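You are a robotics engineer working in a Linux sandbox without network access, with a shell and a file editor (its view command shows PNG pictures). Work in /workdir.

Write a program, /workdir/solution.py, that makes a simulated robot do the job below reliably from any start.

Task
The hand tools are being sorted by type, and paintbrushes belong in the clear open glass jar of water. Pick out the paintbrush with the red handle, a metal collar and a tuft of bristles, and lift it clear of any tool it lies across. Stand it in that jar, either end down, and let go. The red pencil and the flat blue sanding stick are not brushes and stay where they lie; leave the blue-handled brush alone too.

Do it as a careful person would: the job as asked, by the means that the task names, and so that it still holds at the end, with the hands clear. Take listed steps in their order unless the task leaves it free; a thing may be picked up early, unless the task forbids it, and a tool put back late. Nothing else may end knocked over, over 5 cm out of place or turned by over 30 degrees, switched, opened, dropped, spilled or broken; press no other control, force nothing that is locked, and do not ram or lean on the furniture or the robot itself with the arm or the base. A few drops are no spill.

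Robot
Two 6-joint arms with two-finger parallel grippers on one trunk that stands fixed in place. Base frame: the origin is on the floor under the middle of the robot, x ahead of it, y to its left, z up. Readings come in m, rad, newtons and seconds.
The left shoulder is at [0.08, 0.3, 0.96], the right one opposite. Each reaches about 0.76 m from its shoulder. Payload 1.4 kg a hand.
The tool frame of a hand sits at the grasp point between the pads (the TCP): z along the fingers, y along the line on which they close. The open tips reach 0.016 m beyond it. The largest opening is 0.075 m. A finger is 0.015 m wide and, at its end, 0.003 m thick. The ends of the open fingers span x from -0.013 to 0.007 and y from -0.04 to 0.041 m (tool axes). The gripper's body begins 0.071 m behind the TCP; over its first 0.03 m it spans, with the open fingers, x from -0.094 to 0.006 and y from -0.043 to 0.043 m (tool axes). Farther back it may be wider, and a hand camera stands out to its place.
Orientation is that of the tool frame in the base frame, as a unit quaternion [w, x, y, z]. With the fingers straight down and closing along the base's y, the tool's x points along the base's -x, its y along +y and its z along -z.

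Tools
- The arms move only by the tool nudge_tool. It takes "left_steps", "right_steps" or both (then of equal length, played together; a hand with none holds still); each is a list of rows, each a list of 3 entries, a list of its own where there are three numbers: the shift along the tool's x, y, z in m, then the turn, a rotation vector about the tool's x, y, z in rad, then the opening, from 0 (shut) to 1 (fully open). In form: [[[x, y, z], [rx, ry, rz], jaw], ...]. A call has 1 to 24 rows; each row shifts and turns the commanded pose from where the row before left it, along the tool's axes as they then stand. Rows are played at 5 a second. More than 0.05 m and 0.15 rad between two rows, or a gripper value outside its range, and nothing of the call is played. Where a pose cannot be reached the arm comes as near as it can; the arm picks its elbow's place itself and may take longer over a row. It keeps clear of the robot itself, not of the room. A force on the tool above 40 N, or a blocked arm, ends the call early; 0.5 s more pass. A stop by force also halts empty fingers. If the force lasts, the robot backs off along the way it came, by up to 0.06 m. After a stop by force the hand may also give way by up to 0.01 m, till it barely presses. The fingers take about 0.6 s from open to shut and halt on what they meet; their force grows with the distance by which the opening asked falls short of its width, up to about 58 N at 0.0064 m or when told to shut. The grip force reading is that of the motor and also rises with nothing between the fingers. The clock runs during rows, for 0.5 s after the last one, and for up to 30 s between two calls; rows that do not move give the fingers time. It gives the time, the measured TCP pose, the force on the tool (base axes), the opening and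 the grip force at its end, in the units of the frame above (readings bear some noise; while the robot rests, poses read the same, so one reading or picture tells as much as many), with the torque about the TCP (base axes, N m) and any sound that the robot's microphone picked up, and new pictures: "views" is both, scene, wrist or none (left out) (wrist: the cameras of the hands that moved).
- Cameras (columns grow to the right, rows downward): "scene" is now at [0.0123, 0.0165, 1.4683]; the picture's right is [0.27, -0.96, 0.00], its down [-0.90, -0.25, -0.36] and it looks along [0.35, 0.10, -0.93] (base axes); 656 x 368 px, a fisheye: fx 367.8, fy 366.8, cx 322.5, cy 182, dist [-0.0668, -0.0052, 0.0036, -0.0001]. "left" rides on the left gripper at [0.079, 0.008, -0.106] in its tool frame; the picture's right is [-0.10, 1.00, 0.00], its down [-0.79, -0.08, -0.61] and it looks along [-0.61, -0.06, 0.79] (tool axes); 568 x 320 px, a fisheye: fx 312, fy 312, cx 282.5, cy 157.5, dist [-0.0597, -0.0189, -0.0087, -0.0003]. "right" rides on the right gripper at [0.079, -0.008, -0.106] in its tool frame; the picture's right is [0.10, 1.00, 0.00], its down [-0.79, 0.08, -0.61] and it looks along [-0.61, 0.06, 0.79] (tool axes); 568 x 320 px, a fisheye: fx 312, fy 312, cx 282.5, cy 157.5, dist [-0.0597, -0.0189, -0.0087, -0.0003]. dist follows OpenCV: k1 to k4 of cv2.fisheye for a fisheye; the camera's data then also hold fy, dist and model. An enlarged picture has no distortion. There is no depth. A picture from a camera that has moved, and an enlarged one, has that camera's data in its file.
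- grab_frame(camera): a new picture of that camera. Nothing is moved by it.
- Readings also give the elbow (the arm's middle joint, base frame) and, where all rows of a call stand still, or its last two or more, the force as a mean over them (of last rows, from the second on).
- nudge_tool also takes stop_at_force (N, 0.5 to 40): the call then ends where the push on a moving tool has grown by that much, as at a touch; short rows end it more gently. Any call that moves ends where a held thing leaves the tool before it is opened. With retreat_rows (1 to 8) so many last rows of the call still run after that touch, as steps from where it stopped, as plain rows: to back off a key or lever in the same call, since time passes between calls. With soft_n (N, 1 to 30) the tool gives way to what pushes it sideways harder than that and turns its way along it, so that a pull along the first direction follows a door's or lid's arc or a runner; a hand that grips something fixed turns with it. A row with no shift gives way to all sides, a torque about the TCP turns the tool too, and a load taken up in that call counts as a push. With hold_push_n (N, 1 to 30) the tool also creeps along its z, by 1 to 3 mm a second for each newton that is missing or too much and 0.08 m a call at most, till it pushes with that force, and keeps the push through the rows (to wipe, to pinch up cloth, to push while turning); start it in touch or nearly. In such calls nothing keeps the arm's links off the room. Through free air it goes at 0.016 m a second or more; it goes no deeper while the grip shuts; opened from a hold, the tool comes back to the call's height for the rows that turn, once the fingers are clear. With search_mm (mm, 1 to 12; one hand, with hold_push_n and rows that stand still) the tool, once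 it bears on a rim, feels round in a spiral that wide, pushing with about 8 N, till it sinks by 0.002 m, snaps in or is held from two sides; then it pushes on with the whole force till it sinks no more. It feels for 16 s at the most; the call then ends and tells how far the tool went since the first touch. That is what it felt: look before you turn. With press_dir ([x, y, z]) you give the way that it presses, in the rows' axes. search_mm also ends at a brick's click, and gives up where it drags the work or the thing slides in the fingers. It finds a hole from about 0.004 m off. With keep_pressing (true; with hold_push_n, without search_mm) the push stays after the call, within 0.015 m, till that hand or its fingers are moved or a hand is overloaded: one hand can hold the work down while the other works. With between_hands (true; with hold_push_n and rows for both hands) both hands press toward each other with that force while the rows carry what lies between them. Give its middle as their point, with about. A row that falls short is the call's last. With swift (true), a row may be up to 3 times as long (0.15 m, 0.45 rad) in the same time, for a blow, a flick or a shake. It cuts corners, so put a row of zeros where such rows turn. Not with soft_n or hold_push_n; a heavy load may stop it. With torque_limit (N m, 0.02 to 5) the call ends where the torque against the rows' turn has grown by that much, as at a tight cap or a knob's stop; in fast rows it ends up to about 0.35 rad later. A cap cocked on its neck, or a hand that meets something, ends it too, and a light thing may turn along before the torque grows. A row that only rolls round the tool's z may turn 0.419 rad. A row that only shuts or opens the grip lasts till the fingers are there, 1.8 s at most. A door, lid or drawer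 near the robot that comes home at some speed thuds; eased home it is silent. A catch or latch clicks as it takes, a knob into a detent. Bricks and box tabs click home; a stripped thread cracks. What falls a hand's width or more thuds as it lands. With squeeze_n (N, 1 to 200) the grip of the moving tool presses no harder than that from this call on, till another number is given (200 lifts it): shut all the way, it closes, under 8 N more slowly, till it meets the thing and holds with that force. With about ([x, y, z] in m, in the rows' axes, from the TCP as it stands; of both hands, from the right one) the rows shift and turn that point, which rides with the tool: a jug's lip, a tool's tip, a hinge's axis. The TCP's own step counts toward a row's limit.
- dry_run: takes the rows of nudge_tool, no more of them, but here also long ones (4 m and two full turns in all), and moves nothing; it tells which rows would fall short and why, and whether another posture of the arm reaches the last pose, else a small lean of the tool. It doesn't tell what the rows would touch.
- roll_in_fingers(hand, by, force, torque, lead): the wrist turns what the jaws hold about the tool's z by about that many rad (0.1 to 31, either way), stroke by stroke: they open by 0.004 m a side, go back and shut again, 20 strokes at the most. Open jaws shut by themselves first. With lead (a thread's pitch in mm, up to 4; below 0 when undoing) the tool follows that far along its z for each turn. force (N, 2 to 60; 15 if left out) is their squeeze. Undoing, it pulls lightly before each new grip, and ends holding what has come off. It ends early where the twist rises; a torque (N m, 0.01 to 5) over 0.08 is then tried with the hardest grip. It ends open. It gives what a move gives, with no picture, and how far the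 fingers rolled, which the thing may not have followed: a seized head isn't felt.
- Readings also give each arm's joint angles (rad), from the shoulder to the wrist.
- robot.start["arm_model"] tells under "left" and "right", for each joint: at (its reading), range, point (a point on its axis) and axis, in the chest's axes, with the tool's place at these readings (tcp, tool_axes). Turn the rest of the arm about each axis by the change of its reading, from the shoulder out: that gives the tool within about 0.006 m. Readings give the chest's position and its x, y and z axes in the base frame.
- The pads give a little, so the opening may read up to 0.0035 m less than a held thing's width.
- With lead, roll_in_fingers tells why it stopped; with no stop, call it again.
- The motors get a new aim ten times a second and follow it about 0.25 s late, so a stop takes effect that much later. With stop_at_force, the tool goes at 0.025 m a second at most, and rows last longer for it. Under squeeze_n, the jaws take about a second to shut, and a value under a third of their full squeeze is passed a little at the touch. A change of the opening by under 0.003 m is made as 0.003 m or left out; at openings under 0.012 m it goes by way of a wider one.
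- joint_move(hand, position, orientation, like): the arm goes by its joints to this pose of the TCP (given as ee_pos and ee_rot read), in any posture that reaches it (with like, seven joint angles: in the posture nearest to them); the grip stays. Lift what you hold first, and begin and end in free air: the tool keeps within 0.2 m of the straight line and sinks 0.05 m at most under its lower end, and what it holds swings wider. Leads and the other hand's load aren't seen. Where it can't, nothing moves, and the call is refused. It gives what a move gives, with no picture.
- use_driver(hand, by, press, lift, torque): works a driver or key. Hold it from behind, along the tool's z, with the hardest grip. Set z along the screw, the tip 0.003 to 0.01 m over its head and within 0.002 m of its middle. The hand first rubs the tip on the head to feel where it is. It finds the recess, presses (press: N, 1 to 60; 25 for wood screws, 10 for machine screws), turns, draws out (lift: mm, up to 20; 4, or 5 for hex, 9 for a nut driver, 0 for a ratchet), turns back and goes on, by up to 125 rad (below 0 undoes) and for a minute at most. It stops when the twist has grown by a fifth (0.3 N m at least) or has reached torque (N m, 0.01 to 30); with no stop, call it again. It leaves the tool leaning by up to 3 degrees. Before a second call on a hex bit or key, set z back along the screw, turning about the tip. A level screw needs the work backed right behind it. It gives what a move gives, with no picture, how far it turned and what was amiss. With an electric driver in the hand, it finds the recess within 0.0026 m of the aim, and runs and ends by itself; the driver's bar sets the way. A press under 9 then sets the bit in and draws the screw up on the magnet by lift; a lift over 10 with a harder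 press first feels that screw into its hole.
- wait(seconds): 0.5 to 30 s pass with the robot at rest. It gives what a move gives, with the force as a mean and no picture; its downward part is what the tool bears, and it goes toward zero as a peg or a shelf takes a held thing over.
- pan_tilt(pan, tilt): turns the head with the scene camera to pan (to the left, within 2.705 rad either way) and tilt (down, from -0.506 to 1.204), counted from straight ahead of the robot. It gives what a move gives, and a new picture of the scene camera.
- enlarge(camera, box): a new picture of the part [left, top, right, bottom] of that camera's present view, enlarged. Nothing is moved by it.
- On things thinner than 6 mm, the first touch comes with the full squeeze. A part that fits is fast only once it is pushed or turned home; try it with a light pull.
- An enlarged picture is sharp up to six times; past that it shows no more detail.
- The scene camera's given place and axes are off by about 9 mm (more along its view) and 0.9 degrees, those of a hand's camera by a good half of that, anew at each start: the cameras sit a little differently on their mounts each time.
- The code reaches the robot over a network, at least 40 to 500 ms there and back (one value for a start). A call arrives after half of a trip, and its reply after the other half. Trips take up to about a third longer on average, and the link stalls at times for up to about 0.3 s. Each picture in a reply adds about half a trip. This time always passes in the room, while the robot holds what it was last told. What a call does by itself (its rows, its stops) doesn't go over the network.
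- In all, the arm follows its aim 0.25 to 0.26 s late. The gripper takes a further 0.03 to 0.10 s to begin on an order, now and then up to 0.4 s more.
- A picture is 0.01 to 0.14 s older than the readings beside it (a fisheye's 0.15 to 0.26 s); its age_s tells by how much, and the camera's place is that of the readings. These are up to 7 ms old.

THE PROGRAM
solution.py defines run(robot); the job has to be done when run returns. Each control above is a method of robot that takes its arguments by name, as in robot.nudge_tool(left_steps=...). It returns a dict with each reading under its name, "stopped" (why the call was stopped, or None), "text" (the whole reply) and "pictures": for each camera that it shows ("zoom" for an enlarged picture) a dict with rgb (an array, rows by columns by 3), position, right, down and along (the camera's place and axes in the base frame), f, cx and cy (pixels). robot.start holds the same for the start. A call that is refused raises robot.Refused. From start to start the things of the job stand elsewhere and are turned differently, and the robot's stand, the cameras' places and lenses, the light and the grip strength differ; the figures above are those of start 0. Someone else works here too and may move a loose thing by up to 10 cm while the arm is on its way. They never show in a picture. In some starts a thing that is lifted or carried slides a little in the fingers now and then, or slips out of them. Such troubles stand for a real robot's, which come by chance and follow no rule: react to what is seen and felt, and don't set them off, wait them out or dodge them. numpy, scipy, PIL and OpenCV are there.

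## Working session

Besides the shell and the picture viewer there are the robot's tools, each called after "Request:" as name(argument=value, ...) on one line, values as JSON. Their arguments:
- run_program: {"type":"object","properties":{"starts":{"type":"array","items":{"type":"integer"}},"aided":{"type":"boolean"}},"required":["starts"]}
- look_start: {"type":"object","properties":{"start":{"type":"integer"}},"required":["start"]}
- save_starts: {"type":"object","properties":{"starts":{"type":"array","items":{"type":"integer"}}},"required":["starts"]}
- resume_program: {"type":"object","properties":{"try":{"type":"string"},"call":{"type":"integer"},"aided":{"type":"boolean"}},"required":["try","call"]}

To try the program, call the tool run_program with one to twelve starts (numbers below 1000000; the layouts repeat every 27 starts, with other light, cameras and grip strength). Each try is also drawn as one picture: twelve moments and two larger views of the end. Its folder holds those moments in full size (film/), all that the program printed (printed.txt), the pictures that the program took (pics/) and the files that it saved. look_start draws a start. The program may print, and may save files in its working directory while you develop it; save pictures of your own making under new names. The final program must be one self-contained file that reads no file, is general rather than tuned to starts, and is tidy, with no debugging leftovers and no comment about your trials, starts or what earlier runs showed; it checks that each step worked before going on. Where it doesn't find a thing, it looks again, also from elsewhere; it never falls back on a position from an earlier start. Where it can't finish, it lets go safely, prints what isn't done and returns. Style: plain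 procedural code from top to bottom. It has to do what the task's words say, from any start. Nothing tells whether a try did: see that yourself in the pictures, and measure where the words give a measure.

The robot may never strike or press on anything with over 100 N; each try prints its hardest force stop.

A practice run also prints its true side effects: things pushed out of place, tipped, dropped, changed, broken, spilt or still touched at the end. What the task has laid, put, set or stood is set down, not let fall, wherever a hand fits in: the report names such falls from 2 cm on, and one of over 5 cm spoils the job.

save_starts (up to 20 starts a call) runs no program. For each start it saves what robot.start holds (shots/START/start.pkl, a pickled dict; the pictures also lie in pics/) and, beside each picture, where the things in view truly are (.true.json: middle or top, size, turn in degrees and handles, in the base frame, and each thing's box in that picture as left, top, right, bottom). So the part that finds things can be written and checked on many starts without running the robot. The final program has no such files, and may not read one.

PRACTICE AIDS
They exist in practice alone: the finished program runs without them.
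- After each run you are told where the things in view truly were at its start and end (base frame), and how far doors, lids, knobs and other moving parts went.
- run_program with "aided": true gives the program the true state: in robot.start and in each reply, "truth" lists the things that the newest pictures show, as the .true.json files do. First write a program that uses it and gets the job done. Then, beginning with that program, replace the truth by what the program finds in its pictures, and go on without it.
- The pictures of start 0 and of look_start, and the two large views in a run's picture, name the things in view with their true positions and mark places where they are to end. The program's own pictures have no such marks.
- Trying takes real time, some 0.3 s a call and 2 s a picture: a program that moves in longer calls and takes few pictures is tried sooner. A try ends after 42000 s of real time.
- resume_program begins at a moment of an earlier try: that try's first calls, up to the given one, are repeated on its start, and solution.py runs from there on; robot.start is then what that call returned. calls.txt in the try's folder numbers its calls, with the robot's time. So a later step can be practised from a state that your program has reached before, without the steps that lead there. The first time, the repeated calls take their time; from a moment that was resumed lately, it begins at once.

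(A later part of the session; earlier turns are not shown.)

Request:
run_program(starts=[135012,135025,135026,135000,405019,405017,675002,675004,945007,945008,945013,945022])

```text
start 135012: the program ran to its end; ended at 92 s after 53 calls; force stops 0; side effects: none; picture: runs/021_start135012/film.png
truly, at the start (base frame, m): red paintbrush middle [0.57, 0.098, 0.809], turned -90.0 degrees; rinse jar middle [0.466, -0.135, 0.836], turned 166.0 degrees; pencil middle [0.46, 0.12, 0.804], turned -80.0 degrees; sanding stick middle [0.57, 0.1, 0.803], turned -20.0 degrees; lilac tape piece middle [0.812, -0.281, 0.807], its own corners [[0.79, -0.264, 0.813], [0.791, -0.3, 0.812], [0.836, -0.298, 0.806], [0.834, -0.262, 0.806]], 100% lying open; lilac tape piece middle [0.813, -0.33, 0.807], its own corners [[0.793, -0.31, 0.812], [0.79, -0.346, 0.813], [0.835, -0.35, 0.806], [0.837, -0.314, 0.806]], 100% lying open; lilac tape piece middle [0.811, -0.378, 0.807], its own corners [[0.789, -0.361, 0.813], [0.79, -0.397, 0.813], [0.835, -0.395, 0.806], [0.833, -0.359, 0.806]], 100% lying open
truly, at the end (base frame, m): red paintbrush middle [0.49, -0.13, 0.873], turned -171.0 degrees; rinse jar middle [0.466, -0.135, 0.836], turned 166.0 degrees; pencil middle [0.46, 0.12, 0.804], turned -80.0 degrees; sanding stick middle [0.57, 0.1, 0.803], turned -20.0 degrees
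The red brush stands in the jar.

start 135025: the program ran to its end; ended at 86 s after 55 calls; force stops 0; side effects: none; picture: runs/021_start135025/film.png
truly, at the start (base frame, m): red paintbrush middle [0.57, 0.098, 0.809], turned -90.0 degrees; rinse jar middle [0.489, -0.172, 0.836], turned 176.0 degrees; pencil middle [0.46, 0.12, 0.804], turned -80.0 degrees; sanding stick middle [0.57, 0.1, 0.803], turned -20.0 degrees; lilac tape piece middle [0.812, -0.281, 0.807], its own corners [[0.79, -0.264, 0.813], [0.791, -0.3, 0.812], [0.836, -0.298, 0.806], [0.834, -0.262, 0.806]], 100% lying open; lilac tape piece middle [0.813, -0.33, 0.807], its own corners [[0.793, -0.31, 0.812], [0.79, -0.346, 0.813], [0.835, -0.35, 0.806], [0.837, -0.314, 0.806]], 100% lying open; lilac tape piece middle [0.811, -0.378, 0.807], its own corners [[0.789, -0.361, 0.813], [0.79, -0.397, 0.813], [0.835, -0.395, 0.806], [0.833, -0.359, 0.806]], 100% lying open
truly, at the end (base frame, m): red paintbrush middle [0.511, -0.162, 0.873], turned -157.0 degrees; rinse jar middle [0.489, -0.172, 0.836], turned 176.0 degrees; pencil middle [0.46, 0.12, 0.804], turned -80.0 degrees; sanding stick middle [0.57, 0.1, 0.803], turned -20.0 degrees
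The red brush stands in the jar.

start 135026: the program ran to its end; ended at 84 s after 52 calls; force stops 0; side effects: none; picture: runs/021_start135026/film.png
truly, at the start (base frame, m): red paintbrush middle [0.57, 0.148, 0.809], turned -90.0 degrees; rinse jar middle [0.506, -0.183, 0.836], turned 138.0 degrees; pencil middle [0.46, 0.17, 0.804], turned -80.0 degrees; sanding stick middle [0.57, 0.15, 0.803], turned -20.0 degrees; lilac tape piece middle [0.811, -0.328, 0.807], its own corners [[0.789, -0.311, 0.813], [0.79, -0.347, 0.813], [0.835, -0.345, 0.806], [0.833, -0.309, 0.806]], 100% lying open; lilac tape piece middle [0.813, -0.28, 0.807], its own corners [[0.793, -0.26, 0.812], [0.79, -0.296, 0.813], [0.835, -0.3, 0.806], [0.837, -0.264, 0.806]], 100% lying open; lilac tape piece middle [0.812, -0.231, 0.807], its own corners [[0.79, -0.214, 0.813], [0.791, -0.25, 0.812], [0.836, -0.248, 0.806], [0.834, -0.212, 0.806]], 100% lying open
truly, at the end (base frame, m): red paintbrush middle [0.525, -0.168, 0.873], turned -138.0 degrees; rinse jar middle [0.506, -0.183, 0.836], turned 138.0 degrees; pencil middle [0.46, 0.17, 0.804], turned -80.0 degrees; sanding stick middle [0.568, 0.15, 0.803], turned -20.0 degrees
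truly, parts that move: airbrush power button slides from 0 (shut) to 2 (open) mm: -0 at the start, -0 to -0 on the way, -0 at the end; tweezers leg turns from 4 (shut) to 0 (open) degrees: 4.2 at the start, 4.2 to 4.2 on the way, 4.2 at the end
The red brush stands in the jar.

start 135000: the program ran to its end; ended at 73 s after 50 calls; force stops 0; side effects: none; picture: runs/021_start135000/film.png
truly, at the start (base frame, m): red paintbrush middle [0.62, 0.098, 0.809], turned -90.0 degrees; rinse jar middle [0.549, -0.056, 0.836], turned 69.0 degrees; pencil middle [0.51, 0.12, 0.804], turned -80.0 degrees; sanding stick middle [0.62, 0.1, 0.803], turned -20.0 degrees
truly, at the end (base frame, m): red paintbrush middle [0.567, -0.04, 0.873], turned -140.0 degrees; rinse jar middle [0.549, -0.056, 0.836], turned 69.0 degrees; pencil middle [0.51, 0.12, 0.804], turned -80.0 degrees
The red brush stands in the jar.

start 405019: the program ran to its end; ended at 83 s after 53 calls; force stops 0; side effects: none; picture: runs/021_start405019/film.png
truly, at the start (base frame, m): red paintbrush middle [0.57, 0.148, 0.809], turned -90.0 degrees; rinse jar middle [0.56, -0.011, 0.836], turned -16.0 degrees; pencil middle [0.46, 0.17, 0.804], turned -80.0 degrees; sanding stick middle [0.57, 0.15, 0.803], turned -20.0 degrees; lilac tape piece middle [0.811, -0.328, 0.807], its own corners [[0.789, -0.311, 0.813], [0.79, -0.347, 0.813], [0.835, -0.345, 0.806], [0.833, -0.309, 0.806]], 100% lying open; lilac tape piece middle [0.813, -0.28, 0.807], its own corners [[0.793, -0.26, 0.812], [0.79, -0.296, 0.813], [0.835, -0.3, 0.806], [0.837, -0.264, 0.806]], 100% lying open; lilac tape piece middle [0.812, -0.231, 0.807], its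 own corners [[0.79, -0.214, 0.813], [0.791, -0.25, 0.812], [0.836, -0.248, 0.806], [0.834, -0.212, 0.806]], 100% lying open
truly, at the end (base frame, m): red paintbrush middle [0.577, 0.006, 0.873], turned -138.0 degrees; rinse jar middle [0.56, -0.011, 0.836], turned -16.0 degrees; pencil middle [0.46, 0.17, 0.804], turned -80.0 degrees; sanding stick middle [0.57, 0.15, 0.803], turned -20.0 degrees
truly, parts that move: airbrush power button slides from 0 (shut) to 2 (open) mm: -0 at the start, -0 to -0 on the way, -0 at the end; tweezers leg turns from 4 (shut) to 0 (open) degrees: 4.2 at the start, 4.2 to 4.2 on the way, 4.2 at the end
The red brush stands in the jar.

start 405017: the program ran to its end; ended at 91 s after 52 calls; force stops 0; side effects: none; picture: runs/021_start405017/film.png
truly, at the start (base frame, m): red paintbrush middle [0.57, 0.048, 0.809], turned -90.0 degrees; rinse jar middle [0.525, -0.174, 0.836], turned 27.0 degrees; pencil middle [0.46, 0.07, 0.804], turned -80.0 degrees; sanding stick middle [0.57, 0.05, 0.803], turned -20.0 degrees; lilac tape piece middle [0.812, -0.331, 0.807], its own corners [[0.79, -0.314, 0.813], [0.791, -0.35, 0.812], [0.836, -0.348, 0.806], [0.834, -0.312, 0.806]], 100% lying open; lilac tape piece middle [0.813, -0.38, 0.807], its own corners [[0.793, -0.36, 0.812], [0.79, -0.396, 0.813], [0.835, -0.4, 0.806], [0.837, -0.364, 0.806]], 100% lying open; lilac tape piece middle [0.811, -0.428, 0.807], its own corners [[0.789, -0.411, 0.813], [0.79, -0.447, 0.813], [0.835, -0.445, 0.806], [0.833, -0.409, 0.806]], 100% lying open; white dish middle [0.755, 0.55, 0.812], turned -90.0 degrees
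truly, at the end (base frame, m): red paintbrush middle [0.54, -0.155, 0.873], turned -130.0 degrees; rinse jar middle [0.525, -0.174, 0.836], turned 27.0 degrees; pencil middle [0.46, 0.07, 0.804], turned -80.0 degrees
truly, parts that move: tweezers leg turns from 4 (shut) to 0 (open) degrees: 4.2 at the start, 4.2 to 4.2 on the way, 4.2 at the end
The red brush stands in the jar.

start 675002: the program ran to its end; ended at 73 s after 52 calls; force stops 0; side effects: none; picture: runs/021_start675002/film.png
truly, at the start (base frame, m): red paintbrush middle [0.62, 0.148, 0.809], turned -90.0 degrees; rinse jar middle [0.675, -0.086, 0.836], turned 140.0 degrees; pencil middle [0.51, 0.17, 0.804], turned -80.0 degrees; sanding stick middle [0.62, 0.15, 0.803], turned -20.0 degrees
truly, at the end (base frame, m): red paintbrush middle [0.675, -0.062, 0.873], turned -90.0 degrees; rinse jar middle [0.675, -0.086, 0.836], turned 140.0 degrees; pencil middle [0.51, 0.17, 0.804], turned -80.0 degrees; sanding stick middle [0.62, 0.15, 0.803], turned -20.0 degrees
truly, parts that move: tweezers leg turns from 4 (shut) to 0 (open) degrees: 4.2 at the start, 4.2 to 4.2 on the way, 4.2 at the end; airbrush power button slides from 0 (shut) to 2 (open) mm: -0 at the start, -0 to -0 on the way, -0 at the end; airbrush trigger slides from 0 (shut) to 4 (open) mm: -0 at the start, -0 to -0 on the way, -0 at the end
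The red brush stands in the jar.

start 675004: the program ran to its end; ended at 85 s after 51 calls; force stops 0; side effects: none; picture: runs/021_start675004/film.png
truly, at the start (base frame, m): red paintbrush middle [0.62, 0.148, 0.809], turned -90.0 degrees; rinse jar middle [0.481, -0.055, 0.836], turned 163.0 degrees; pencil middle [0.51, 0.17, 0.804], turned -80.0 degrees; sanding stick middle [0.62, 0.15, 0.803], turned -20.0 degrees
truly, at the end (base frame, m): red paintbrush middle [0.504, -0.048, 0.873], turned -161.0 degrees; rinse jar middle [0.481, -0.055, 0.836], turned 163.0 degrees; pencil middle [0.51, 0.17, 0.804], turned -80.0 degrees; sanding stick middle [0.617, 0.15, 0.803], turned -20.0 degrees
The red brush stands in the jar.

start 945007: the program ran to its end; ended at 73 s after 52 calls; force stops 0; side effects: none; picture: runs/021_start945007/film.png
truly, at the start (base frame, m): red paintbrush middle [0.62, 0.148, 0.809], turned -90.0 degrees; rinse jar middle [0.508, 0.01, 0.836], turned -3.0 degrees; pencil middle [0.51, 0.17, 0.804], turned -80.0 degrees; sanding stick middle [0.62, 0.15, 0.803], turned -20.0 degrees
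truly, at the end (base frame, m): red paintbrush middle [0.532, 0.011, 0.873], turned -178.0 degrees; rinse jar middle [0.508, 0.01, 0.836], turned -3.0 degrees; pencil middle [0.51, 0.17, 0.804], turned -80.0 degrees; sanding stick middle [0.62, 0.15, 0.803], turned -20.0 degrees
The red brush stands in the jar.

start 945008: the program ran to its end; ended at 91 s after 51 calls; force stops 0; side effects: none; picture: runs/021_start945008/film.png
truly, at the start (base frame, m): red paintbrush middle [0.57, 0.148, 0.809], turned -90.0 degrees; rinse jar middle [0.551, -0.137, 0.836], turned -157.0 degrees; pencil middle [0.46, 0.17, 0.804], turned -80.0 degrees; sanding stick middle [0.57, 0.15, 0.803], turned -20.0 degrees; lilac tape piece middle [0.811, -0.328, 0.807], its own corners [[0.789, -0.311, 0.813], [0.79, -0.347, 0.813], [0.835, -0.345, 0.806], [0.833, -0.309, 0.806]], 100% lying open; lilac tape piece middle [0.813, -0.28, 0.807], its own corners [[0.793, -0.26, 0.812], [0.79, -0.296, 0.813], [0.835, -0.3, 0.806], [0.837, -0.264, 0.806]], 100% lying open; lilac tape piece middle [0.812, -0.231, 0.807], its own corners [[0.79, -0.214, 0.813], [0.791, -0.25, 0.812], [0.836, -0.248, 0.806], [0.834, -0.212, 0.806]], 100% lying open
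truly, at the end (base frame, m): red paintbrush middle [0.564, -0.117, 0.873], turned -126.0 degrees; rinse jar middle [0.551, -0.137, 0.836], turned -157.0 degrees; pencil middle [0.46, 0.17, 0.804], turned -80.0 degrees; sanding stick middle [0.57, 0.15, 0.803], turned -20.0 degrees
truly, parts that move: tweezers leg turns from 4 (shut) to 0 (open) degrees: 4.2 at the start, 4.2 to 4.2 on the way, 4.2 at the end; airbrush power button slides from 0 (shut) to 2 (open) mm: -0 at the start, -0 to -0 on the way, -0 at the end; airbrush trigger slides from 0 (shut) to 4 (open) mm: -0 at the start, -0 to -0 on the way, -0 at the end
The red brush stands in the jar.

start 945013: the program ran to its end; ended at 87 s after 52 calls; force stops 0; side effects: none; picture: runs/021_start945013/film.png
truly, at the start (base frame, m): red paintbrush middle [0.62, 0.098, 0.809], turned -90.0 degrees; rinse jar middle [0.685, -0.021, 0.836], turned -43.0 degrees; pencil middle [0.51, 0.12, 0.804], turned -80.0 degrees; sanding stick middle [0.62, 0.1, 0.803], turned -20.0 degrees
truly, at the end (base frame, m): red paintbrush middle [0.687, 0.003, 0.873], turned -92.0 degrees; rinse jar middle [0.685, -0.021, 0.836], turned -43.0 degrees; pencil middle [0.51, 0.12, 0.804], turned -80.0 degrees
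truly, parts that move: tweezers leg turns from 4 (shut) to 0 (open) degrees: 4.2 at the start, 4.2 to 4.2 on the way, 4.2 at the end; holder arm turns from -100 (shut) to 100 (open) degrees: 0 at the start, 0 to 0 on the way, 0 at the end
The red brush stands in the jar.

start 945022: the program ran to its end; ended at 95 s after 52 calls; force stops 0; side effects: none; picture: runs/021_start945022/film.png
truly, at the start (base frame, m): red paintbrush middle [0.62, 0.098, 0.809], turned -90.0 degrees; rinse jar middle [0.625, -0.192, 0.836], turned -148.0 degrees; pencil middle [0.51, 0.12, 0.804], turned -80.0 degrees; sanding stick middle [0.62, 0.1, 0.803], turned -20.0 degrees
truly, at the end (base frame, m): red paintbrush middle [0.627, -0.168, 0.873], turned -90.0 degrees; rinse jar middle [0.625, -0.192, 0.836], turned -148.0 degrees; pencil middle [0.51, 0.12, 0.804], turned -80.0 degrees
truly, parts that move: airbrush trigger slides from 0 (shut) to 4 (open) mm: -0 at the start, -0 to -0 on the way, -0 at the end; tweezers leg turns from 4 (shut) to 0 (open) degrees: 4.2 at the start, 4.2 to 4.2 on the way, 4.2 at the end
The red brush stands in the jar.
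```

```bash
cd /workdir; cmp solution.py runs/021_start945022/solution.py && echo same; python3 - <<'E'
import glob,cv2,numpy as np
t=[]
for d in sorted(glob.glob('runs/021_*')):
    im=cv2.imread(d+'/film.png')[700:900,150:490].copy()
    cv2.putText(im,d[14:],(3,14),0,0.5,(0,255,255),1); t.append(im)
cv2.imwrite('m.png',np.vstack([np.hstack(t[i:i+4]) for i in (0,4,8)]))
E
```

```text
same
```

View /workdir/m.png

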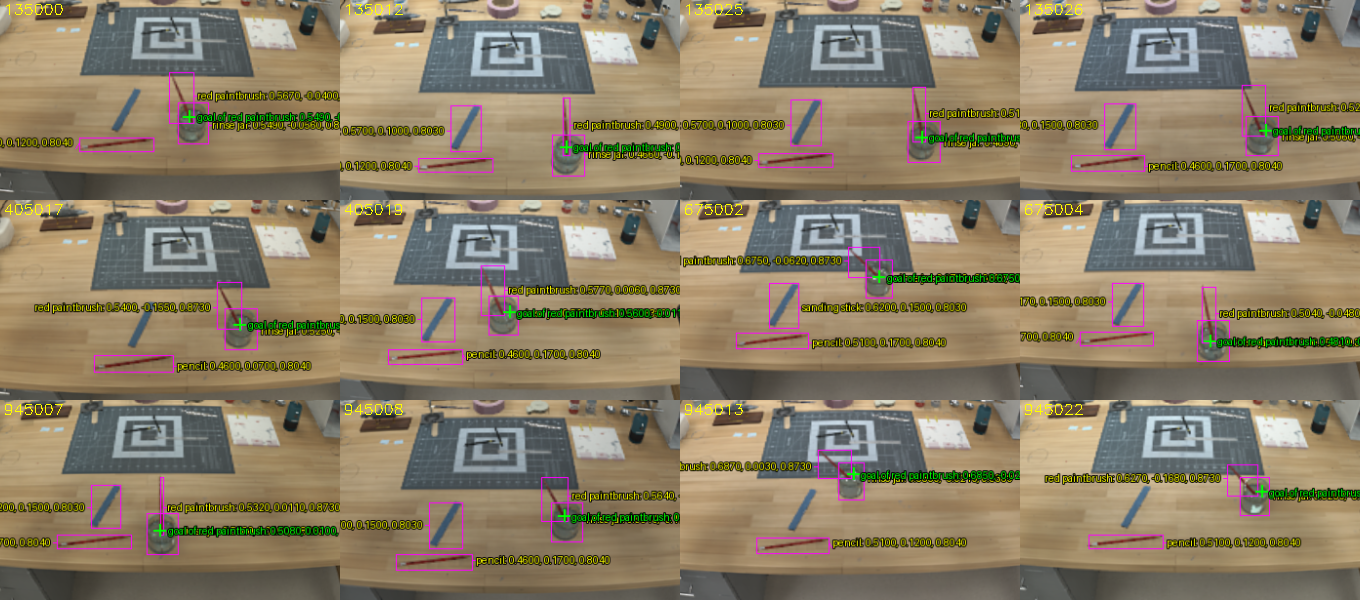

